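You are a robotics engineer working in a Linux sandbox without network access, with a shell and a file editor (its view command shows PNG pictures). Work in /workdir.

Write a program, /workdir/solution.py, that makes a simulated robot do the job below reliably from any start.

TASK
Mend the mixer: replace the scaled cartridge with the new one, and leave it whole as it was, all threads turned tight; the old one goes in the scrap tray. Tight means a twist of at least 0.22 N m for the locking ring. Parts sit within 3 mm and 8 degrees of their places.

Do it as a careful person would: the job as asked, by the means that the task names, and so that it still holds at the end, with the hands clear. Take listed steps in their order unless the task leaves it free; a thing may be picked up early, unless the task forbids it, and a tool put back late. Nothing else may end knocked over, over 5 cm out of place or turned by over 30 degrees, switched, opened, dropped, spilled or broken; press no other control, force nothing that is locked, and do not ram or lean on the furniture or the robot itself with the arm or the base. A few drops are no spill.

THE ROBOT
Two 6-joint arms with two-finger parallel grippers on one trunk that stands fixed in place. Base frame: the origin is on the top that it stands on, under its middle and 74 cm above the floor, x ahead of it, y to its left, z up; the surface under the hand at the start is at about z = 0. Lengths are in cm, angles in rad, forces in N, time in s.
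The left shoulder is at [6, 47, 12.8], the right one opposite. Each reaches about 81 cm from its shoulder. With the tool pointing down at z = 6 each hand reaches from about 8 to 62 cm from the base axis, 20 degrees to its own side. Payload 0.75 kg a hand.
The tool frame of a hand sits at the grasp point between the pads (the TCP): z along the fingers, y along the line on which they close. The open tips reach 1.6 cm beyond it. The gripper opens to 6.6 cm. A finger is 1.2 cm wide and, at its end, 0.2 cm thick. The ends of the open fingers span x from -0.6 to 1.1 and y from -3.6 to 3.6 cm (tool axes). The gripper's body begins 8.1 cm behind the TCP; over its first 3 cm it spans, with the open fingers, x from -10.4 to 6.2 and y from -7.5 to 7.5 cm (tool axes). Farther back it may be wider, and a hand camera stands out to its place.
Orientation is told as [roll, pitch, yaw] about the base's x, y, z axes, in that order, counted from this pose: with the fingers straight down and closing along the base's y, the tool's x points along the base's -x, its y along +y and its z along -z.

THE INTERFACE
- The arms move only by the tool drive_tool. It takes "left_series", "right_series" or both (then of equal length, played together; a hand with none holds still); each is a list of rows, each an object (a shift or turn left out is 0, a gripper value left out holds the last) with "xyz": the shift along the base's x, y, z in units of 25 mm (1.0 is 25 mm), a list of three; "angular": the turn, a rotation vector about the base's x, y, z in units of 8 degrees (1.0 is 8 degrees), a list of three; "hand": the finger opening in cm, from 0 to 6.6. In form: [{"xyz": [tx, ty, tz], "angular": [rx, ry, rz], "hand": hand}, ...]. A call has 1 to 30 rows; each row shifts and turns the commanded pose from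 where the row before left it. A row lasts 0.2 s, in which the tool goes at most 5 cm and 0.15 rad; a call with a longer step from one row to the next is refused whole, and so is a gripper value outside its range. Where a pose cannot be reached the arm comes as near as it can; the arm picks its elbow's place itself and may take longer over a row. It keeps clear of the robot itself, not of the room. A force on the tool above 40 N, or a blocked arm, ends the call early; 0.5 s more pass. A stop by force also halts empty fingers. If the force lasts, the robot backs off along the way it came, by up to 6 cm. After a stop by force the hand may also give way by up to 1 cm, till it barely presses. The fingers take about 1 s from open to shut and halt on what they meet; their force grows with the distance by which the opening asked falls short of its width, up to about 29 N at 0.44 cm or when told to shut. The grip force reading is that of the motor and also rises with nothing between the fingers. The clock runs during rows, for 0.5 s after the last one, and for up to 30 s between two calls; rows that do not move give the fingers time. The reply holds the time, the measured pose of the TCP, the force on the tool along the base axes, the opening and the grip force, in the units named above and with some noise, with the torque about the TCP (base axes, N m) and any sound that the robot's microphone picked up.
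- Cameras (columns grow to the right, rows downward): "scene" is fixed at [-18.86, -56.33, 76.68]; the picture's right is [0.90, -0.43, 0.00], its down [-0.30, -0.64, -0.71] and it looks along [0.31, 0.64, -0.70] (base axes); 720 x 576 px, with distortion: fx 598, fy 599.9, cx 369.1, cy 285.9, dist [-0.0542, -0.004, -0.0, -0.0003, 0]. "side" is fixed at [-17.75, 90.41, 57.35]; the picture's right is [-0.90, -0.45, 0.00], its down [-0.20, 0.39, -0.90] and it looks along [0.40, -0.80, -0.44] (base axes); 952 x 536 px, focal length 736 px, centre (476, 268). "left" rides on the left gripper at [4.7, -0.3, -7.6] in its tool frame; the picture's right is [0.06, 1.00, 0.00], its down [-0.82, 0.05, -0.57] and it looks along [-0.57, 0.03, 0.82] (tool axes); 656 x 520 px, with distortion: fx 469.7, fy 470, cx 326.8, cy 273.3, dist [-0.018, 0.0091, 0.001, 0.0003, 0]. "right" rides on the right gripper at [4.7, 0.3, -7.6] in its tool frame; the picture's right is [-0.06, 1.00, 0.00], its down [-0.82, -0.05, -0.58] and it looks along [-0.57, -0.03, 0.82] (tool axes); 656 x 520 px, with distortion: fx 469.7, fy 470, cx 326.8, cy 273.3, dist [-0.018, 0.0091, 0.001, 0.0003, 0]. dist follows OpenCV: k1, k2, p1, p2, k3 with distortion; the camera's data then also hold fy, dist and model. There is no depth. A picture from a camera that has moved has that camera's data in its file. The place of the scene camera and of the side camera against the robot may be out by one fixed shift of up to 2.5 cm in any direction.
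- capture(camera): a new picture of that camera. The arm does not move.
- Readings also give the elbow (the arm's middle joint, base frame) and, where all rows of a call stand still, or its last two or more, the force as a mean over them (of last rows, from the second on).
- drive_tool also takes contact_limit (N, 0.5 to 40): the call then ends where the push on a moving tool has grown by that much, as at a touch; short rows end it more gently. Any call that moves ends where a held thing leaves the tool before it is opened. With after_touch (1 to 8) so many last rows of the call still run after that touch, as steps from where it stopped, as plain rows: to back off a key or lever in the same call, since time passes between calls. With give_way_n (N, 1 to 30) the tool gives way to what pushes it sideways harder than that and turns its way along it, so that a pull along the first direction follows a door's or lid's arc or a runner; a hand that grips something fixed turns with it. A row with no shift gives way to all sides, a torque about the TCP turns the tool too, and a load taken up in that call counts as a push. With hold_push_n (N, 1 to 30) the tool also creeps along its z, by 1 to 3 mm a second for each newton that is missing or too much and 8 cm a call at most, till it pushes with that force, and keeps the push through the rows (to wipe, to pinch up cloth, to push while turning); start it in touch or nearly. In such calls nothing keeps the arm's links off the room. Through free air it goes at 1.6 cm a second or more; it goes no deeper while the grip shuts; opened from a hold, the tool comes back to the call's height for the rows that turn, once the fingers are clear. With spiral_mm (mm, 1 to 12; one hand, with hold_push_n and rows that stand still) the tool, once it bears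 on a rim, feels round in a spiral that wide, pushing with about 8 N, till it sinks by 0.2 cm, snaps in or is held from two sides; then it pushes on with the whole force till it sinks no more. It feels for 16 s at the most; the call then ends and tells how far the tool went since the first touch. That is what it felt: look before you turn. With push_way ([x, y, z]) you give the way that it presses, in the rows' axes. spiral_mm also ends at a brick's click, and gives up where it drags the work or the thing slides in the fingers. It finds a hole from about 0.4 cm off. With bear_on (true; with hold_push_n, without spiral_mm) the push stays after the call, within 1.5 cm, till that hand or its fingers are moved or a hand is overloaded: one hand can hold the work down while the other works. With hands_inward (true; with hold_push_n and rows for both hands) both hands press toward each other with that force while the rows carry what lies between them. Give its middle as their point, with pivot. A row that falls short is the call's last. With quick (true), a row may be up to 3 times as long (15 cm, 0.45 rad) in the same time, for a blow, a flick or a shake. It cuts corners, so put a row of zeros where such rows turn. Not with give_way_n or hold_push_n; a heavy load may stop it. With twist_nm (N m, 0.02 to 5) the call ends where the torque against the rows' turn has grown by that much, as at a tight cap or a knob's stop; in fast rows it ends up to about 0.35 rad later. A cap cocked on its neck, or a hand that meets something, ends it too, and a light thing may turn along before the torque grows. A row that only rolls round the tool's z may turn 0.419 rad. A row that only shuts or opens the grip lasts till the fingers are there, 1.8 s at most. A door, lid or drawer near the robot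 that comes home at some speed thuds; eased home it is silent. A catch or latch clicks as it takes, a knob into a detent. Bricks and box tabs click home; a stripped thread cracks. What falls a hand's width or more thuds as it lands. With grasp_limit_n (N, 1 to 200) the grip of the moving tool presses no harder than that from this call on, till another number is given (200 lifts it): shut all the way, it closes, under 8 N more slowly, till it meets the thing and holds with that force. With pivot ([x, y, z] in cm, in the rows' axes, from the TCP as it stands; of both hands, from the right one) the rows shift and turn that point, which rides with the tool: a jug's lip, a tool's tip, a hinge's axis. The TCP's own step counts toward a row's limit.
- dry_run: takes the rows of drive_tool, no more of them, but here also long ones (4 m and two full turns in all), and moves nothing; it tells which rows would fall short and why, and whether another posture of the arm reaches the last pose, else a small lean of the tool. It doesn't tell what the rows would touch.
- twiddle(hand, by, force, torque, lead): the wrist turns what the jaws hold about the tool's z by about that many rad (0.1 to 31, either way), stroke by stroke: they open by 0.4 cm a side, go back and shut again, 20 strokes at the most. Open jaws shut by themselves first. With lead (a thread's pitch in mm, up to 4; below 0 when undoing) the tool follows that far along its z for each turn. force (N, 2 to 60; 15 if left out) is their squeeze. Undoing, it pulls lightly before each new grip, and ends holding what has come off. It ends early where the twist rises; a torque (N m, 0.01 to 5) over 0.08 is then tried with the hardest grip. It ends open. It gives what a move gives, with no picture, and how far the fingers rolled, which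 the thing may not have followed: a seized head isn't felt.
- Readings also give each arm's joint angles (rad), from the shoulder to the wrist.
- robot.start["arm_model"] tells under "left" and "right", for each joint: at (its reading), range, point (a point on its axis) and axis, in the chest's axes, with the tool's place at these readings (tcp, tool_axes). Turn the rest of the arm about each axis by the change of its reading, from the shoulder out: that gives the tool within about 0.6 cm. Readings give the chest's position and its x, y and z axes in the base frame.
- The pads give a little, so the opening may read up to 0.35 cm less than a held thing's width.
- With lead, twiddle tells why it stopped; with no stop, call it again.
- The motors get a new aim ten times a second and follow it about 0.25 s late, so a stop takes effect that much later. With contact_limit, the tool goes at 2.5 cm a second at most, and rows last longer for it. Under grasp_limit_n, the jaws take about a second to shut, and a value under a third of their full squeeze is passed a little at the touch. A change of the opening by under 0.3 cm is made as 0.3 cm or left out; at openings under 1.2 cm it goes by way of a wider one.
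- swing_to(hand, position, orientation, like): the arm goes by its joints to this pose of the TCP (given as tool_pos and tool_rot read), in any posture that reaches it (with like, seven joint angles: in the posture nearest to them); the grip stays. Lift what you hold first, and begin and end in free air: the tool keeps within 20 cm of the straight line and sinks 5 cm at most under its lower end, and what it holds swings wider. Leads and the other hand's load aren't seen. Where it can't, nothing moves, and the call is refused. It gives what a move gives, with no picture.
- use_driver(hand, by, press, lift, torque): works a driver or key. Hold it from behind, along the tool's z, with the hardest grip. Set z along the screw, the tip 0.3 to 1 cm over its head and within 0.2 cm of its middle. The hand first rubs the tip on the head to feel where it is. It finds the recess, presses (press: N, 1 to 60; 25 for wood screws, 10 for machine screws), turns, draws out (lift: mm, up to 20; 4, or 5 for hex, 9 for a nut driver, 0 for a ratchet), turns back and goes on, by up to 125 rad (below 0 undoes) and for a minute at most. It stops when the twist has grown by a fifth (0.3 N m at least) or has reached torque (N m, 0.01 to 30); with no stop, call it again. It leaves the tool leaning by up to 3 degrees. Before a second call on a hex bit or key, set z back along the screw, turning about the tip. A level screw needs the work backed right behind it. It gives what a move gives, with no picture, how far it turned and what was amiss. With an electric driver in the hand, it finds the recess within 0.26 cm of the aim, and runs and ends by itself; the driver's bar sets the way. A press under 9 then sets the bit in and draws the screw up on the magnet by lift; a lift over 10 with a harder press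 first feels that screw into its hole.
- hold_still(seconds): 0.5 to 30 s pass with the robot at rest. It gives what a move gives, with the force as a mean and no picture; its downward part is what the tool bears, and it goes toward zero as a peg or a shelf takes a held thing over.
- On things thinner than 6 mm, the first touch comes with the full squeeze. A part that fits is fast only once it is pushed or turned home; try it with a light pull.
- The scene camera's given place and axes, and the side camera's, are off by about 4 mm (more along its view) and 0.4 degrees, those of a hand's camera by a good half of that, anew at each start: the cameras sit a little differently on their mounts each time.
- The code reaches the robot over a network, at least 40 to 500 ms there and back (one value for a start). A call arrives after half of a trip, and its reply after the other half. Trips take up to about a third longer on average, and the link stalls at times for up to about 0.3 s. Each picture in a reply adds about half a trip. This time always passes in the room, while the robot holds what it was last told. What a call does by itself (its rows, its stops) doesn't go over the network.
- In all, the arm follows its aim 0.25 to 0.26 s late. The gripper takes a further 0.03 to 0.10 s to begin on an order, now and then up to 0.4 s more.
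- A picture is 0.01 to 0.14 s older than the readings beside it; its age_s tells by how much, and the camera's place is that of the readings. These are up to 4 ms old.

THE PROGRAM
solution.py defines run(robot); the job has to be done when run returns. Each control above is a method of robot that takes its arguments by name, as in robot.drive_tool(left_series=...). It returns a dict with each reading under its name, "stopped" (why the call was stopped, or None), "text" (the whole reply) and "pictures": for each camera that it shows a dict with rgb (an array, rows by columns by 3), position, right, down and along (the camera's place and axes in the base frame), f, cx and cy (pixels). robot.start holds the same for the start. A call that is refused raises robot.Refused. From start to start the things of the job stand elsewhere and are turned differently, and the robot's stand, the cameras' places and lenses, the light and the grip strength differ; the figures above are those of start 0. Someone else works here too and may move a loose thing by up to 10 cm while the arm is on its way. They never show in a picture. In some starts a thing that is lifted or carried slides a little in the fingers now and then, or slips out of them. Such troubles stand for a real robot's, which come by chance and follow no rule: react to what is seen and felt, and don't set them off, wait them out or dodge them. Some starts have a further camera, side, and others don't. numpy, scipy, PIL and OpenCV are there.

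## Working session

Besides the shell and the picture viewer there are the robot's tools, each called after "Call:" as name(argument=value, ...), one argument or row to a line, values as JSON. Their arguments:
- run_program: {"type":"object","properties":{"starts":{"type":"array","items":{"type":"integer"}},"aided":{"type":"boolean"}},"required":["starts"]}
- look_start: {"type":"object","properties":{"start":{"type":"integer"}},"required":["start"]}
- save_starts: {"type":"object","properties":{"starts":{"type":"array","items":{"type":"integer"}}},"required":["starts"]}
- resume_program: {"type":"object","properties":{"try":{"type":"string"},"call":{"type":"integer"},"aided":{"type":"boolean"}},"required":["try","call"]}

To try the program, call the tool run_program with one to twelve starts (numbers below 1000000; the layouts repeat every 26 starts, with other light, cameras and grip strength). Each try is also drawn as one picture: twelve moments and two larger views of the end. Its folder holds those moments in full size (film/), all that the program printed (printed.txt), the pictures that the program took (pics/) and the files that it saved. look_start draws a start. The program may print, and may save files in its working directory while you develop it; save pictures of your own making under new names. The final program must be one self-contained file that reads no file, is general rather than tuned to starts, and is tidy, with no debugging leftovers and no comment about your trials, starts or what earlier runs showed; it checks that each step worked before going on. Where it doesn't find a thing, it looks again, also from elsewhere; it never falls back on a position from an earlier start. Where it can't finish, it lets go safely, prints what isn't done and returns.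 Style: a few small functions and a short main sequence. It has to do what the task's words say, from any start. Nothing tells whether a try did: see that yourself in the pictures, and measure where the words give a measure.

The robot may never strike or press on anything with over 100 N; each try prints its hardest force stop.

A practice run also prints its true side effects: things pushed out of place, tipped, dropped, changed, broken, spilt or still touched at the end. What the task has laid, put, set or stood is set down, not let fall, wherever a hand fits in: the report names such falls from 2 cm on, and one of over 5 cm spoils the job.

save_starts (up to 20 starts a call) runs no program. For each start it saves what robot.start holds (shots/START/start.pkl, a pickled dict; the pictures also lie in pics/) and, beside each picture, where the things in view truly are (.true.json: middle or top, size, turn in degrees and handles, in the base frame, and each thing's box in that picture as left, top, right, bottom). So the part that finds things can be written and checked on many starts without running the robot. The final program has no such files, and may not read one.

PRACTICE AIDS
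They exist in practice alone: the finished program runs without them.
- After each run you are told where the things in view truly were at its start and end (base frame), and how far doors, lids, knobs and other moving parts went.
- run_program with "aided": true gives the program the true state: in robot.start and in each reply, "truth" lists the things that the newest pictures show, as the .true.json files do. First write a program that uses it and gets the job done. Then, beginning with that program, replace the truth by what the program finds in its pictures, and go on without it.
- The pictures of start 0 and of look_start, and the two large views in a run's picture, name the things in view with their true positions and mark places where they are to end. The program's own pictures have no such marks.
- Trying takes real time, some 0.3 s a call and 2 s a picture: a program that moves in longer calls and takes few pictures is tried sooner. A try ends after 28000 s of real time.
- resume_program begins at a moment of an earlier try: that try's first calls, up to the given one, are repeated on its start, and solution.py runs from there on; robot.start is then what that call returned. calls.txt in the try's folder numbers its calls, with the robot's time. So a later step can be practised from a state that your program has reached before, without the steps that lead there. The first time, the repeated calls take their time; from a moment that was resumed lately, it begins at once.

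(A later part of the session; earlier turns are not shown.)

View /workdir/out/a.png

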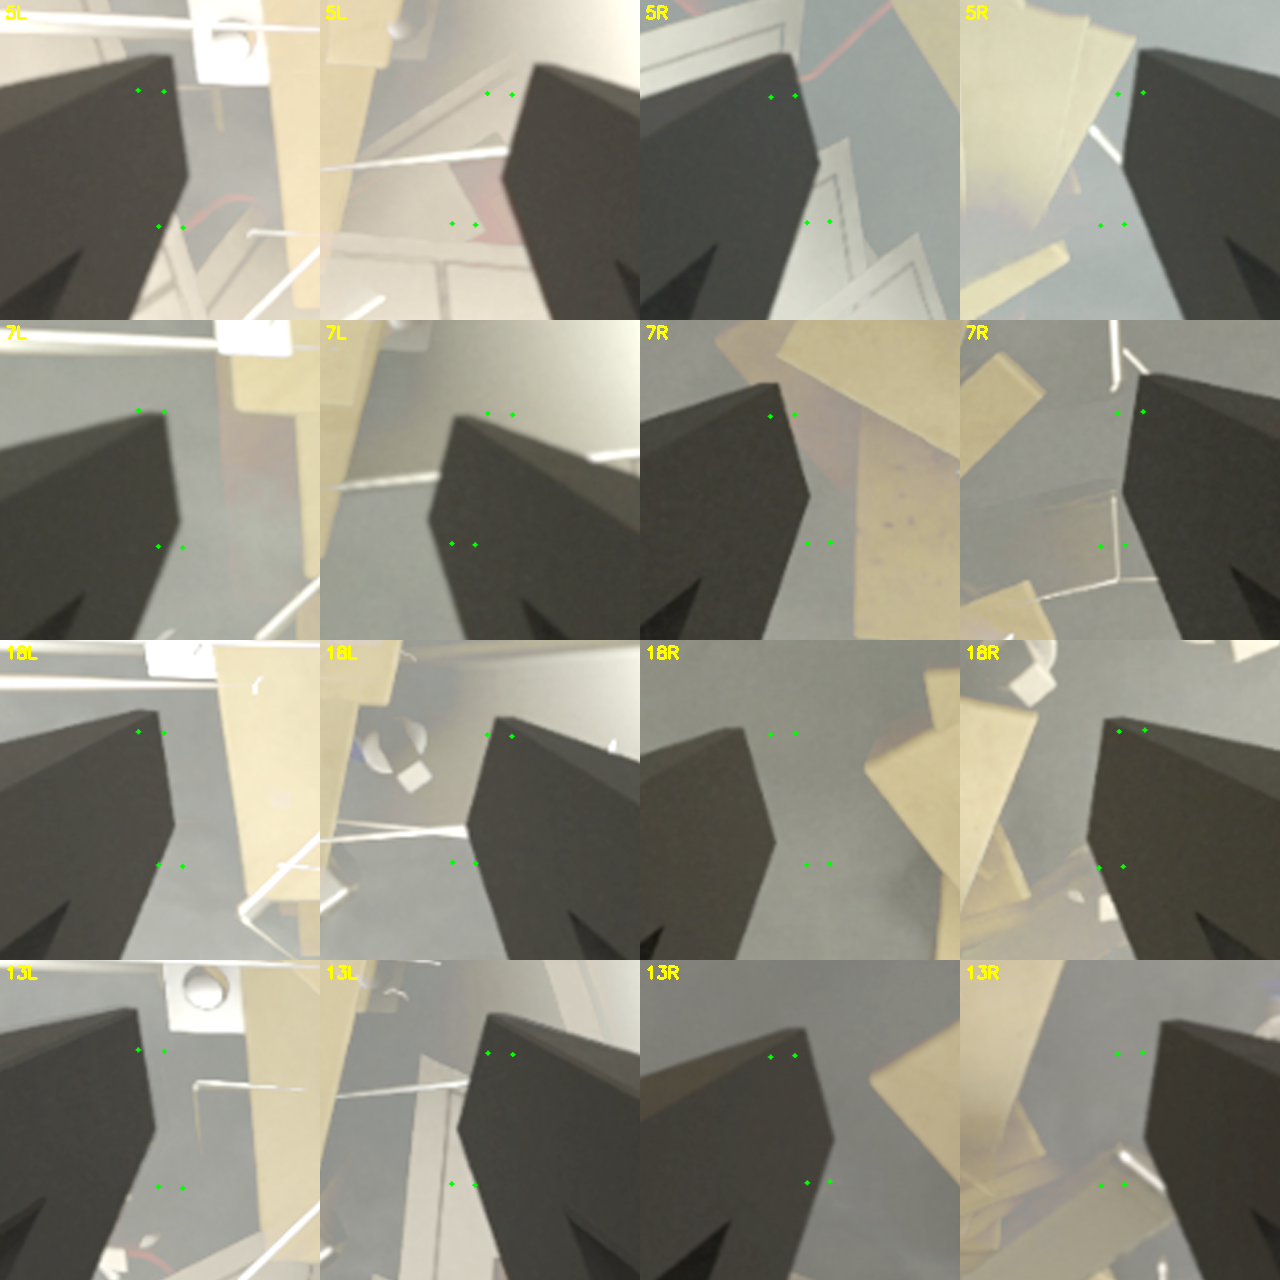

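```bash
cd /workdir && ls -la . src dev && wc -l src/*.py
```

```text
.:
total 44
drwxr-xr-x  9 agent agent 4096 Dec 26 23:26 .
drwxr-xr-x 22 root  root  4096 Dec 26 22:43 ..
drwxr-xr-x  3 agent agent 4096 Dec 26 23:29 dev
drwxr-xr-x  2 agent agent 4096 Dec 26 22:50 out
drwxr-xr-x  2 agent agent 4096 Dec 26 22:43 pics
drwxr-xr-x 23 agent agent 4096 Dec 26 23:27 runs
drwxr-xr-x 22 agent agent 4096 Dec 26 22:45 shots
-rw-r--r--  1 agent agent 2590 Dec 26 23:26 solution.py
drwxr-xr-x  2 agent agent 4096 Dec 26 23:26 src
drwxr-xr-x  3 agent agent 4096 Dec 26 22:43 start0

dev:
total 128
drwxr-xr-x 3 agent agent  4096 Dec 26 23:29 .
drwxr-xr-x 9 agent agent  4096 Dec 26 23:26 ..
drwxr-xr-x 2 agent agent  4096 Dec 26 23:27 __pycache__
-rw-r--r-- 1 agent agent  4294 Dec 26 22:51 ba1.py
-rwxr-xr-x 1 agent agent   185 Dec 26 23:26 build.sh
-rw-r--r-- 1 agent agent 11032 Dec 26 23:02 core.py
-rw-r--r-- 1 agent agent   566 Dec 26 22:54 fr1.py
-rw-r--r-- 1 agent agent   982 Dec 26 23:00 fr2.py
-rw-r--r-- 1 agent agent   911 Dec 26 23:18 g1.py
-rw-r--r-- 1 agent agent  1786 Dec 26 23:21 g2.py
-rw-r--r-- 1 agent agent  2196 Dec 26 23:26 hook.py
-rw-r--r-- 1 agent agent   980 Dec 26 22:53 kin.py
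-rw-r--r-- 1 agent agent  1901 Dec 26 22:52 kin1.py
-rw-r--r-- 1 agent agent  2017 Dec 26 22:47 lib.py
-rw-r--r-- 1 agent agent   720 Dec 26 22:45 mont.py
-rwxr-xr-x 1 agent agent   302 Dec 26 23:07 o.sh
-rw-r--r-- 1 agent agent   345 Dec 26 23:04 ov.py
-rw-r--r-- 1 agent agent   695 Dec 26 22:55 sh.py
-rw-r--r-- 1 agent agent  4074 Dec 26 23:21 shape.py
-rw-r--r-- 1 agent agent 17168 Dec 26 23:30 sol.py
-rw-r--r-- 1 agent agent  6137 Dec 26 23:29 tmp_d.py
-rw-r--r-- 1 agent agent  1317 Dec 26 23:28 v.py
-rw-r--r-- 1 agent agent  1647 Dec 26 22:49 vis.py
-rw-r--r-- 1 agent agent  2361 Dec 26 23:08 xp.py

src:
total 36
drwxr-xr-x 2 agent agent 4096 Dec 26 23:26 .
drwxr-xr-x 9 agent agent 4096 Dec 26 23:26 ..
-rw-r--r-- 1 agent agent 4132 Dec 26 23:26 a_geometry.py
-rw-r--r-- 1 agent agent 1532 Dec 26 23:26 b_parts.py
-rw-r--r-- 1 agent agent 5214 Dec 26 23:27 c_arm.py
-rw-r--r-- 1 agent agent 6284 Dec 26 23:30 d_vision.py
  111 src/a_geometry.py
   26 src/b_parts.py
  117 src/c_arm.py
  121 src/d_vision.py
  375 total
```

```bash
cd /workdir && cat src/a_geometry.py src/b_parts.py src/c_arm.py
```

```text
"""Mends the mixer: takes it apart, swaps its cartridge and puts it together again.

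Poses are 4 x 4 matrices, lengths are in cm. Once an arm is calibrated it works in the mixer's
frame: the origin is on the table under the mixer's axis, and the spout points along -x.
"""
from dataclasses import dataclass, field

import cv2
import numpy as np
from numpy.linalg import inv, norm
from scipy.ndimage import distance_transform_edt
from scipy.optimize import least_squares
from scipy.spatial.transform import Rotation

UP = np.array([0, 0, 1.0])
DOWNWARD = np.diag([-1.0, 1, -1, 1])


class Trouble(Exception):
    """A step did not work."""


# ---------------------------------------------------------------- geometry

def pose(at=(0, 0, 0), turn=(0, 0, 0)):
    T = np.eye(4)
    T[:3, :3], T[:3, 3] = cv2.Rodrigues(np.array(turn, float))[0], at
    return T


def frame(at, axes):
    return pose(at, Rotation.from_matrix(np.transpose(axes)).as_rotvec())


def upright(at, yaw=0.0):
    return pose(at, UP * yaw)


def raised(T, by):
    return pose(UP * by) @ T


def apply(T, points):
    return np.asarray(points) @ T[:3, :3].T + T[:3, 3]


def yaw_of(T):
    return np.arctan2(-T[0, 1], T[1, 1])


def wrapped(angle):
    return (angle + np.pi) % (2 * np.pi) - np.pi


def difference(goal, T):
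    """The shift and the rotation vector that lead from T to the goal."""
    return np.r_[goal[:3, 3] - T[:3, 3], Rotation.from_matrix(goal[:3, :3] @ T[:3, :3].T).as_rotvec()]


def circle(radius, z, count):
    angle = np.linspace(0, 2 * np.pi, count, endpoint=False)
    return np.c_[radius * np.cos(angle), radius * np.sin(angle), np.full(count, z)]


def grid(radius, step):
    """A square of points on the table, round the origin."""
    x, y = np.meshgrid(*[np.arange(-radius, radius + step / 2, step)] * 2)
    return np.dstack([x, y, np.zeros_like(x)])


class Shape:
    """A turned body (its radius over its height) with circular rims and attached boxes."""

    def __init__(self, profile, rims, boxes=()):
        self.profile, self.rims, self.boxes = np.array(profile, float), rims, np.array(boxes, float)
        self.radius, self.height = self.profile.max(0)
        self.middle = UP * self.height / 2

    def hides(self, points, eye):
        way = eye - points
        X = points + way / norm(way, axis=1, keepdims=True) * np.arange(0.08, 9, 0.08)[:, None, None]
        radius = np.interp(X[..., 2], self.profile[:, 1], self.profile[:, 0], left=0, right=0)
        inside = np.hypot(X[..., 0], X[..., 1]) < radius - 0.02
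        for low, high in self.boxes:
            inside |= ((X > low + 0.01) & (X < high - 0.01)).all(-1)
        return inside.any(0)

    def straight_edges(self, eye):
        for low, high in self.boxes:
            for corner in np.array(list(np.ndindex(2, 2, 2))):
                for k in np.flatnonzero(corner == 0):
                    yield np.where(corner, high, low), np.where(corner + np.eye(3)[k], high, low)
        for (r0, z0), (r1, z1) in zip(self.profile, self.profile[1:]):
            graze = (r0 + (r1 - r0) / (z1 - z0) * (eye[2] - z0)) / np.hypot(*eye[:2])
            for side in (-1, 1) if abs(graze) < 1 else ():
                turn = upright((0, 0, 0), np.arctan2(eye[1], eye[0]) + side * np.arccos(graze))
                yield apply(turn, [(r0, 0, z0), (r1, 0, z1)])

    def outline(self, eye, gap=0.2):
        """Points on the edges that show from the eye, and the ways in which these edges run."""
        rings = [circle(radius, z, int(6.3 * radius / gap)) for radius, z in self.rims]
        lines = [(ring, np.cross(UP, ring)) for ring in rings]
        for a, b in self.straight_edges(eye):
            count = round(norm(b - a) / gap)
            lines.append((a + (b - a) * (np.arange(count)[:, None] + 0.5) / count, np.tile(b - a, (count, 1))))
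        points, ways = (np.vstack(column) for column in zip(*lines))
        shown = ~self.hides(points, eye)
        return points[shown], ways[shown] / norm(ways[shown], axis=1, keepdims=True)

    def moved(self, T, move):
        return T @ pose(self.middle + move[:3], move[3:]) @ pose(-self.middle)
# ---------------------------------------------------------------- the parts

BLOCK = (6.03, 7.04, 2.75)  # half length, half width and height of the mixer's wooden foot
DOTS = np.array([[-0.78, 0.4, 2.3], [-0.78, -0.4, 2.3]])  # red and blue, on the handle


@dataclass(eq=False)
class Part:
    name: str
    shape: Shape
    seat: float  # height of its foot on the mixer
    mouth: float  # height of its foot where it meets what guides it
    grip: float  # height of the TCP over its foot
    width: float  # the opening that reads in a firm grip
    pose: np.ndarray = None
    home: np.ndarray = field(default_factory=lambda: np.eye(4))


CARTRIDGE = Shape([(1.25, 0), (1.25, 3.1), (0.85, 3.11), (0.85, 4.95)], [(1.25, 0), (1.25, 3.1), (0.85, 3.1), (0.85, 4.95)],
                  [[(-0.4, -0.4, 4.95), (0.4, 0.4, 6.6)], [(-1.55, -0.2, 1.5), (-1.25, 0.2, 2)]])
HANDLE = Part("handle", Shape([(2, 0), (2, 1.9), (1.7, 2.3)], [(1.7, 2.3)], [[(-8, -0.95, 1.5), (-1.9, 0.95, 2.1)]]), 15.3, 16.8, 1.9, 3.9)
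SHROUD = Part("shroud", Shape([(2.3, 0), (2.3, 3), (2.15, 3.55), (1.9, 4), (1.55, 4.4)], [(1.57, 4.4), (1.47, 4.4), (2.3, 0)]), 10.8, 14.0, 2.8, 4.42)
LIMITER = Part("heat limiter", Shape([(1.3, 0), (1.3, 0.9)], [(1.3, 0), (1.3, 0.9), (0.92, 0.9)]), 14.0, 15.2, 1.75, 2.55)
RING = Part("locking ring", Shape([(1.95, 0), (1.95, 2.8)], [(1.95, 0), (1.95, 2.8), (0.95, 2.8)]), 11.2, 13.3, 2.4, 3.88)
OLD = Part("scaled cartridge", CARTRIDGE, 10.2, 12.3, 4.0, 2.4)
NEW = Part("new cartridge", CARTRIDGE, 10.2, 12.3, 4.0, 2.4)
# ---------------------------------------------------------------- the arms

JOINTS = [0, 1, 3, 4, 5, 6]
STIFFNESS = np.array([43, 265, 227, 78, 37, 10.4])  # N m per rad
ROLL_RANGE = 2.85
REACH = 58.5  # from the shoulder to the wrist
OPEN = 6.6


class Arm:
    """Kinematics, calibration and plain motions of one arm."""

    def __init__(self, robot, side):
        self.robot, self.side = robot, side
        model, chest = robot.start["arm_model"][side], robot.start["chest position"]
        self.zero, points, axes = (np.array(model[key], float)[JOINTS] for key in ("at", "point", "axis"))
        self.points, self.axes = points + chest, axes / norm(axes, axis=1, keepdims=True)
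        self.rest = frame(np.add(model["tcp"], chest), model["tool_axes"])
        self.error = np.zeros(15)  # of the joints, of the camera's mount, and the place of the base
        self.sounds = ""
        self.read(robot.start)
        self.aim = self.q
        self.mount = inv(self.forward(self.q)[0]) @ camera_pose(robot.start["pictures"][side])

    def forward(self, q):
        """The tool's pose in the base frame and the Jacobian, both by the nominal model."""
        T, points, axes = np.eye(4), [], []
        for point, axis, angle in zip(self.points, self.axes, q - self.zero):
            points.append(apply(T, point))
            axes.append(T[:3, :3] @ axis)
            T = T @ pose(point, axis * angle) @ pose(-point)
        T = T @ self.rest
        return T, np.c_[np.cross(axes, T[:3, 3] - points), axes].T

    def inverse(self, goal, q):
        for _ in range(80):
            T, jacobian = self.forward(q)
            step = np.linalg.solve(jacobian, difference(goal, T))
            q = q + step * min(1, 0.2 / (abs(step[:5]).max() + 1e-12))
            if abs(step).max() < 1e-5:
                return np.r_[q[:5], wrapped(q[5])]
        raise Trouble(f"the {self.side} arm does not reach {goal[:3, 3].round()}")

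    @property
    def base(self):
        return upright(np.r_[self.error[12:14], 0], self.error[14])

    @property
    def shoulder(self):
        return apply(self.base, self.points[1])

    @property
    def tool(self):
        return self.tool_at(self.q)

    def tool_at(self, q):
        return self.base @ self.forward(q + self.error[:6])[0]

    def joints_for(self, goal):
        q = self.inverse(inv(self.base) @ goal, self.q + self.error[:6]) - self.error[:6]
        return np.r_[q[:5], wrapped(q[5])]

    def stretch(self, goal):
        wrist = apply(goal @ inv(self.rest), self.points[4])
        return norm(wrist - self.shoulder)

    def reaches(self, goal):
        return self.stretch(goal) < REACH and abs(self.joints_for(goal)[5]) < ROLL_RANGE

    def read(self, reply):
        def get(name):
            return np.array(reply[f"{self.side}_{name}"], float)

        tool = pose(get("tool_pos"), Rotation.from_euler("xyz", get("tool_rot")).as_rotvec()) @ DOWNWARD
        self.q = self.inverse(tool, get("joint angles")[JOINTS])
        self.force, self.twist, self.opening = get("wrist_force"), get("torque")[2], float(get("gripper_width"))
        self.sounds += reply.get("heard") or ""
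        self.stopped = reply["stopped"]
        if self.stopped:
            self.aim = self.q

    def look(self):
        picture = self.robot.capture(camera=self.side)["pictures"][self.side]
        self.q = self.inverse(camera_pose(picture) @ inv(self.mount), self.q)
        return View(self, picture)

    def drive(self, *aims, step=3.0, opening=None, **options):
        """Leads the commanded pose through these joint angles, the TCP going in straight lines."""
        poses = [self.forward(self.aim)[0]]
        for aim in aims:
            start, (end, jacobian), change = poses[-1], self.forward(aim), aim - self.aim
            shift, angle = end[:3, 3] - start[:3, 3], norm(jacobian[3:] @ change)
            count = int(max(norm(shift) / step, angle / (0.12 if change[:5].any() else 0.3))) + 1
            for share in np.arange(1, count + 1) / count:
                poses.append(self.forward(self.aim + share * change)[0])
                poses[-1][:3, 3] = start[:3, 3] + share * shift
            self.aim = aim
        steps = [difference(b, a) for a, b in zip(poses, poses[1:])]
        rows = [dict(xyz=list(s[:3] / 2.5), angular=list(np.degrees(s[3:]) / 8)) for s in steps] or [{}]
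        if opening is not None:
            rows[0]["hand"] = opening
        for first in range(0, len(rows), 30):
            self.read(self.robot.drive_tool(**{f"{self.side}_series": rows[first:first + 30]}, **options))
            if self.stopped:
                break

    def move(self, *goals, **options):
        """Goes through these poses, leading the command by as much as the soft joints now trail it."""
        self.drive(*(self.joints_for(goal) + self.aim - self.q for goal in goals), **options)

    def grip(self, opening):
        self.drive(opening=opening)

    def swing(self, at, yaw):
        """Goes to a place in the base frame, with the tool pointing down."""
        self.read(self.robot.swing_to(hand=self.side, position=list(at), orientation=[0, 0, yaw]))
        self.aim = self.inverse(upright(at, yaw) @ DOWNWARD, self.q)
```

```bash
cd /workdir && cat src/d_vision.py dev/shape.py solution.py dev/hook.py dev/v.py dev/build.sh
```

```text
# ---------------------------------------------------------------- seeing

def camera_pose(picture):
    return frame(picture["position"], [picture[axis] for axis in ("right", "down", "along")])


def sample(image, pixels):
    """The image's values at these pixels, zero outside of it."""
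    flat = pixels.reshape(-1, pixels.shape[-2], 2).astype(np.float32)
    rows = [cv2.remap(image, flat[k:k + 30000], None, cv2.INTER_LINEAR) for k in range(0, len(flat), 30000)]
    return np.vstack(rows).reshape(pixels.shape[:-1] + image.shape[2:])


class View:
    """A picture from a hand's camera, placed by the calibration of its arm."""

    def __init__(self, arm, picture):
        self.arm, self.q, self.rgb = arm, arm.q, picture["rgb"]
        self.focal = np.array([picture["f"], picture.get("fy", picture["f"])])
        self.centre = np.array([picture["cx"], picture["cy"]])
        self.distortion = np.array(picture.get("dist", np.zeros(5)), float)
        self.place()

    def place(self):
        self.tool = self.arm.tool_at(self.q)
        self.camera = self.tool @ self.arm.mount @ pose(self.arm.error[6:9], self.arm.error[9:12])
        self.eye = self.camera[:3, 3]

    def project(self, points):
        local = (points - self.eye) @ self.camera[:3, :3]
        x, y = np.clip(np.moveaxis(local[..., :2] / np.maximum(local[..., 2:], 1e-6), -1, 0), -1.1, 1.1)
        k1, k2, p1, p2, k3 = self.distortion
        r = x * x + y * y
        scale = 1 + r * (k1 + r * (k2 + r * k3)) + 2 * (p1 * y + p2 * x)
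        return np.stack([x * scale + p2 * r, y * scale + p1 * r], -1) * self.focal + self.centre

    def at_height(self, pixels, z):
        flat = cv2.undistortPoints(((pixels - self.centre) / self.focal)[:, None], np.eye(3), self.distortion)
        rays = np.c_[flat[:, 0], np.ones(len(flat))] @ self.camera[:3, :3].T
        return self.eye + rays * (z - self.eye[2]) / rays[:, 2:]

    def colours(self, blur=1.0):
        return cv2.GaussianBlur(self.rgb.astype(np.float32), (0, 0), blur)

    def edges(self, blur):
        """For each pixel a vector as long as its edge is strong, at twice the angle of that edge."""
        image = cv2.GaussianBlur(np.sqrt(self.rgb.astype(np.float32)), (0, 0), blur)
        gx, gy = (cv2.Sobel(image, -1, *order) * blur for order in ((1, 0), (0, 1)))
        power = (gx * gx + gy * gy).sum(2, keepdims=True)
        return np.dstack([(gy * gy - gx * gx).sum(2), -2 * (gx * gy).sum(2)]) / (power + 1) ** 0.75


def find_dots(view, z):
    """The pixels of the handle's red and blue dot, if these show at about this height."""
    red, green, blue = np.moveaxis(view.colours(), 2, 0)
    total = red + green + blue + 30
    blobs = []
    for mask in ((red - np.maximum(green, blue)) / total > 0.17, (blue - red) / total > 0.1):
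        _, _, stats, centres = cv2.connectedComponentsWithStats(mask.astype(np.uint8))
        blobs.append(list(zip(centres[1:], stats[1:, 4])))
    for hot, hot_area in blobs[0]:
        for cold, cold_area in blobs[1]:
            pair = np.array([hot, cold])
            sized = all(0.05 < area / norm(hot - cold) ** 2 < 0.6 for area in (hot_area, cold_area))
            if sized and 0.55 < norm(np.subtract(*view.at_height(pair, z))) < 1.05:
                return pair
    return None


def handle_pose(view, dots, z):
    hot, cold = view.at_height(dots, z)
    return upright((hot + cold) / 2, np.arctan2(cold[0] - hot[0], hot[1] - cold[1])) @ pose(-DOTS.mean(0))


def block_edges(view, reach):
    """Points on the wooden block's outline, the pixels where that edge shows, and its normals there."""
    (a, b, height), along = BLOCK, np.linspace(-0.85, 0.85, 24)[:, None]
    sides = np.array([[a, 0, 0], [-a, 0, 0], [0, b, 0], [0, -b, 0]])
    points = np.vstack([side + along * sides[2 * (side[0] != 0)] + UP * height * (side @ (view.eye - side) < 0)
                        for side in sides])
    outward = np.repeat(0.1 * np.sign(sides), len(along), 0)
    x, y, z = (points + (view.eye - points) * np.linspace(0, 1, 120)[:, None, None]).T
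    hidden = (z < 18) & ((np.hypot(x, y) < 2.9) | ((x < 0) & (x > -11.5) & (abs(y) < 1.9) & (abs(z - 12.7) > 2.7) & (z > 5)))
    pixels = view.project(points)
    normals = (view.project(points + np.cross(UP, outward)) - pixels)[:, ::-1] * [1, -1]
    normals *= np.sign(np.sum(normals * (view.project(points + outward) - pixels), 1, keepdims=True))
    normals /= norm(normals, axis=1, keepdims=True) + 1e-9
    colours = view.colours(0.8)
    tint = 400 * colours @ np.float32([0.7, 0.3, -1]) / (colours.sum(2) + 30)  # blind to shade, but coarse
    wood, offsets = tint if reach > 3 else colours @ np.float32([1, 0.3, -1.1]), np.arange(-reach, reach + 0.1, 0.25)
    lines = pixels[:, None] + normals[:, None] * offsets[:, None]
    drop = sample(wood, lines - normals[:, None]) - sample(wood, lines + normals[:, None])
    best = drop.argmax(1)
    pixels = pixels + normals * offsets[best, None]
    lit = sample(colours.mean(2), pixels[:, None] + normals[:, None] * np.arange(-6, 7, 3)[:, None]).min(1) > 35
    good = (drop.max(1) > 8) & (abs(offsets[best]) < reach) & lit & ~hidden.any(1)
    return points[good], pixels[good], normals[good]


def calibrate(arm, views):
    """Fits the errors of the arm and its camera, and the place of the base, to views of the whole mixer."""
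    spread = np.r_[[0.035] * 6, [0.2] * 3, [0.005] * 3, 3, 3, 0.1]
    first, points = arm.error.copy(), DOTS + UP * HANDLE.seat
    dots = [find_dots(view, points[0, 2]) for view in views]

    def misfit(error, edges):
        arm.error = error
        errors = [(error - first) / spread]
        for view, pair, edge in zip(views, dots, edges):
            view.place()
            if pair is not None:
                errors.append(1.5 * (view.project(points) - pair).ravel())
            if edge:
                errors.append(0.5 * np.sum((view.project(edge[0]) - edge[1]) * edge[2], 1))
        return np.concatenate(errors)

    for reach in (0, 30, 15, 6, 3):
        edges = [reach and block_edges(view, reach) for view in views]
        fit = least_squares(misfit, arm.error, args=(edges,), loss="soft_l1", f_scale=1.5, x_scale=spread, max_nfev=15)
        errors = misfit(fit.x, edges)
    return len(errors), np.median(abs(errors))
import cv2, numpy as np
from scipy.spatial.transform import Rotation
UP = np.array([0, 0, 1.0])
def pose(at=(0, 0, 0), turn=(0, 0, 0)):
    T = np.eye(4)
    T[:3, :3], T[:3, 3] = cv2.Rodrigues(np.array(turn, float))[0], at
    return T
def apply(T, points): return np.asarray(points) @ T[:3, :3].T + T[:3, 3]
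inv=np.linalg.inv
def circle(radius, z, n):
    a = np.linspace(0, 2 * np.pi, n, endpoint=False)
    return np.c_[radius * np.cos(a), radius * np.sin(a), np.full(n, z)]
def sample(image, uv):
    flat = uv.reshape(-1, uv.shape[-2], 2).astype(np.float32)
    return cv2.remap(image, flat, None, cv2.INTER_LINEAR).reshape(uv.shape[:-1] + image.shape[2:])
class Shape:
    def __init__(self, profile, rims, boxes=()):
        self.profile, self.rims, self.boxes = np.array(profile, float), rims, np.array(boxes, float)
    def hides(self, points, eye):
        way = eye - points
        X = points + way / np.linalg.norm(way, axis=1, keepdims=True) * np.arange(0.08, 7, 0.08)[:, None, None]
        radius = np.interp(X[..., 2], self.profile[:, 1], self.profile[:, 0], left=0, right=0)
        inside = np.hypot(X[..., 0], X[..., 1]) < radius - 0.02
        for low, high in self.boxes:
            inside |= ((X > low + 0.01) & (X < high - 0.01)).all(-1)
        return inside.any(0)
    def outline(self, eye, gap=0.25):
        lines = []
        for radius, z in self.rims:
            ring = circle(radius, z, int(6.3 * radius / gap))
            lines.append((ring, np.cross(UP, ring)))
        ends = [(np.where(c, high, low), np.where(np.arange(3) == k, high, np.where(c, high, low)))
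                for low, high in self.boxes for c in np.ndindex(2, 2, 2) for k in range(3) if not c[k]]
        for (r0, z0), (r1, z1) in zip(self.profile, self.profile[1:]):
            graze = (r0 + (r1 - r0) / (z1 - z0) * (eye[2] - z0)) / np.hypot(*eye[:2])
            for a in np.arctan2(eye[1], eye[0]) + np.arccos([graze] * 2) * [1, -1] if abs(graze) < 1 else ():
                ends.append(np.array([[r * np.cos(a), r * np.sin(a), z] for r, z in ((r0, z0), (r1, z1))]))
        for a, b in ends:
            n = round(np.linalg.norm(b - a) / gap)
            if n: lines.append((a + (b - a) * (np.arange(n)[:, None] + 0.5) / n, np.tile(b - a, (n, 1))))
        points, ways = (np.vstack(v) for v in zip(*lines))
        shown = ~self.hides(points, eye)
        return points[shown], ways[shown] / np.linalg.norm(ways[shown], axis=1, keepdims=True)
def edge_map(rgb, blur, soft=1.0):
    image = cv2.GaussianBlur(np.sqrt(rgb.astype(np.float32)), (0, 0), blur)
    gx, gy = (cv2.Sobel(image, -1, *d) * blur for d in ((1, 0), (0, 1)))
    power = (gx * gx + gy * gy).sum(2)
    return np.dstack([(gy * gy - gx * gx).sum(2), -2 * (gx * gy).sum(2)]) / ((power + soft**2)**.75 * soft**.5)[..., None]
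def match(view, E, shape, T, moves):
    eye = apply(inv(T), view.p)
    P, W = shape.outline(eye)
    t = view.project(apply(T, P + 0.02 * W)) - view.project(apply(T, P))
    a = 2 * np.arctan2(t[:, 1], t[:, 0])
    mid = UP * shape.profile[-1, 1] / 2
    X = (P - mid) @ (T[:3, :3] @ Rotation.from_rotvec(moves[:, 3:]).as_matrix()).transpose(0, 2, 1) + apply(T, mid + moves[:, :3])[:, None]
    return (sample(E, view.project(X)) * np.c_[np.cos(a), np.sin(a)]).sum(2).mean(1)
def moved(shape, T, move):
    mid = UP * shape.profile[-1, 1] / 2
    return T @ pose(mid + move[:3], move[3:]) @ pose(-mid)
def refine(view, shape, T, spread):
    rng = np.random.default_rng(0); spread = np.array(spread, float)
    mean, cov = np.zeros(6), np.eye(6)
    for blur, rounds in ((3, 3), (2, 3), (1.2, 6)):
        E = edge_map(view.rgb, blur)
        for _ in range(rounds):
            x = rng.multivariate_normal(mean, cov, 400)
            now = moved(shape, T, mean * spread)
            score = match(view, E, shape, now, (x - mean) * spread) - 0.01 * (x * x).sum(1)
            best = x[np.argsort(score)[-40:]]
            mean, cov = best.mean(0), 1.3 * np.cov(best.T)
    T = moved(shape, T, mean * spread)
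    return T, match(view, E, shape, T, np.zeros((1, 6)))[0]
import sys; sys.path.insert(0,'/workdir/dev')
from hook import *
def lookout(arm,yaw,z):
    for back in range(6,26,2):
        pitch=np.clip(np.arctan2(back+4.7,z+7.6-9)-0.62,0,0.4)
        T=upright((0,0,z),yaw)@pose((-back,0,0),(0,-pitch,0))@DOWNWARD
        if arm.stretch(T)<REACH-1.5: return T if arm.reaches(T) else None
def run(robot):
  install(); t0=time.time()
  try:
    L,R=Arm(robot,'left'),Arm(robot,'right')
    R.swing((20.,-30.,34.),0.); L.swing((20.,30.,34.),0.)
    L.move(upright((16,22,32),-np.pi/2)@DOWNWARD); v=L.look()
    d=find_dots(v,17.6); H=inv(raised(handle_pose(v,d,17.6),-15.3)); L.error[12:]=H[0,3],H[1,3],yaw_of(H); print('first',L.error[12:])
    V=[v]
    for yaw,z in ((-225,28),(-180,22),(-135,28),(-90,21),(-45,28),(0,22),(45,28),(90,22)):
        T=lookout(L,np.radians(yaw),z)
        if T is not None: L.move(T); V.append(L.look())
    print('calib',calibrate(L,V),np.degrees(L.error[:6]),L.error[6:],time.time()-t0)
    tr={o['name']:o for o in robot.start['truth']}; M=np.array(tr['mixer shroud']['centre'])*[1,1,0]; C=np.array(tr['new cartridge']['centre'])*[1,1,0]-M
    for yaw in (80,0,-90,-180):
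        T=upright((0,0,20.5),np.radians(yaw))@DOWNWARD; L.move(T); L.look()
    L.move(raised(L.tool,4)); L.move(L.base@upright((20,30,34))@DOWNWARD)
    R.error[12:]=L.error[12:]; V=[]; toward=np.arctan2(*-R.shoulder[1::-1])
    for yaw,z in ((-35,26),(-15,19),(0,28),(25,19),(50,26),(10,22)):
        T=lookout(R,toward+np.radians(yaw),z)
        if T is not None: R.move(T); V.append(R.look())
    print('calib',calibrate(R,V),np.degrees(R.error[:6]),R.error[6:],time.time()-t0)
    A=R
    if L.stretch(upright(C+UP*10)@DOWNWARD)<REACH:
        R.move(R.base@upright((20,-30,34))@DOWNWARD); A=L
    for yaw in (0,45,90,135,180,-135,-90,-45):
        T=upright(C+UP*10,np.radians(yaw))@DOWNWARD
        if A.reaches(T):
            q=A.joints_for(T); dd=difference(A.forward(q)[0],A.forward(A.aim)[0])
            r=robot.dry_run(**{A.side+'_series':[dict(xyz=list(dd[:3]/2.5),angular=list(np.degrees(dd[3:])/8))]}); print('DRY',yaw,{k:v for k,v in r.items() if k!='truth'})
    if np.linalg.norm(C)>13 and np.linalg.norm(C+M)>13:
        A.move(upright(C+UP*20,yaw_of(A.tool))@DOWNWARD)
        for yaw in ((60,-30,-120,-210) if A is L else (-60,30,120,210)):
            T=upright(C+UP*10,np.radians(yaw))@DOWNWARD
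            if A.reaches(T): A.move(T); A.look()
    A.move(raised(A.tool,8))
    print('time',time.time()-t0)
  except Exception: traceback.print_exc(file=sys.stdout)
  finally: dump(L=L,R=R,start=robot.start.get('truth'))
"""dev logging around sol.py"""
import sys,pickle,time,traceback,inspect,numpy as np,cv2
import sol
from sol import *
np.set_printoptions(precision=2,suppress=True,linewidth=200)
VIEWS=[];CALLS=[];STATE={}
def where():
    return '>'.join(f.function for f in inspect.stack(0)[2:9][::-1] if f.filename.endswith(('sol.py','solution.py')) and f.function not in('run','drive','read','look','<genexpr>','<module>'))
def install(verbose=True):
    sys.stdout=open('out.txt','w',buffering=1)
    read,look=Arm.read,Arm.look
    def read2(self,r):
        read(self,r); self.reply=r
        if 'truth' in r: STATE['truth']=r['truth']
        if not hasattr(self,'aim'): return
        STATE['n']=STATE.get('n',0)+1; STATE[self.side]=self
        T=self.tool; w=where()
        CALLS.append(dict(side=self.side,t=r['t'],q=self.q,aim=self.aim,F=self.force,T=np.array(r[self.side+'_torque']),w=self.opening,where=w,stopped=r['stopped'],tool=T))
        extra={k:str(v)[:300] for k,v in r.items() if k in('stopped','heard') and v}
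        if verbose: print(f"#{STATE['n']} {self.side[0]} {r['t']:.0f} {w} p={T[:3,3]} tilt={np.degrees(T[:2,2]).round(1)} yaw={np.degrees(yaw_of(T)):.1f} F={self.force} Tz={self.twist} w={self.opening} g={r[self.side+'_grip_force']}",extra or '')
    def look2(self):
        cap=self.robot.capture; got={}
        class P:
            def capture(_,**k): got.update(cap(**k)); return got
        robot=self.robot; self.robot=P()
        try: v=look(self)
        finally: self.robot=robot
        STATE['n']=STATE.get('n',0)+1
        v.tag=where(); v.truth=got.get('truth'); v.opening=self.opening; v.n=STATE['n']; VIEWS.append(v)
        if v.truth: STATE['truth']=v.truth
        if verbose: print(f"#{STATE['n']} VIEW {len(VIEWS)-1} {v.tag}")
        return v
    Arm.read,Arm.look=read2,look2
    Arm.__getstate__=lambda s:{k:v for k,v in s.__dict__.items() if k not in('robot','reply')}
def tell(*names):
    for o in STATE.get('truth') or []:
        if any(k in o['name'] for k in names): print('   T',o['name'],o.get('centre'),'yaw',o['yaw'],'tilt',o.get('tilt'),o.get('foot_top_z'))
def dump(**k): pickle.dump(dict(views=VIEWS,calls=CALLS,**k),open('log.pkl','wb'))
import sys,pickle,glob; sys.path.insert(0,'/workdir/dev')
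import sol; from sol import *
from mont import mont
from vis import zoom,draw
np.set_printoptions(precision=2,suppress=True,linewidth=200)
def load(run,s=''): return pickle.load(open(sorted(glob.glob(f'/workdir/runs/{run}_start{s}{"*" if s=="" else ""}/log.pkl'))[-1],'rb'))
def bright(v): return np.clip((v.rgb/255.)**.7*280,0,255).astype(np.uint8)
def pic(v,tag=''):
    im=bright(v)[...,::-1].copy(); cv2.putText(im,tag,(5,22),0,0.7,(0,255,255),2); return im
def over(v,X,c=None,half=None,size=384,r=1.1,tag=''):
    u=v.project(X) if len(X) else None
    if half is None: half=max(np.ptp(np.clip(u,0,660),axis=0).max()*.58,20)
    c=(np.clip(u,0,660).min(0)+np.clip(u,0,660).max(0))/2 if c is None else v.project(c)
    im,M=zoom(bright(v),c,half,size/2/half)
    if len(X): draw(im,u,M=M,r=r)
    im=cv2.resize(im,(size,size)); cv2.putText(im,tag,(5,18),0,0.55,(0,255,255),2); return im
def save(ims,cols,w=None): cv2.imwrite('/workdir/out/a.png',mont(ims,cols,w))
if __name__=='__main__':
    V=load(sys.argv[1],sys.argv[2])['views']; cols,w=int(sys.argv[3]),int(sys.argv[4]); sel=sys.argv[5:]
    save([pic(v,f'{i} {v.tag[-40:]}') for i,v in enumerate(V) if not sel or str(i) in sel or any(not s.isdigit() and s in v.tag for s in sel)],cols,w or None)
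#!/bin/bash
# joins src/*.py into dev/sol.py
cd /workdir; python3 - <<'P'
import glob
open('dev/sol.py','w').write('\n\n'.join(open(f).read() for f in sorted(glob.glob('src/*.py'))))
P
```

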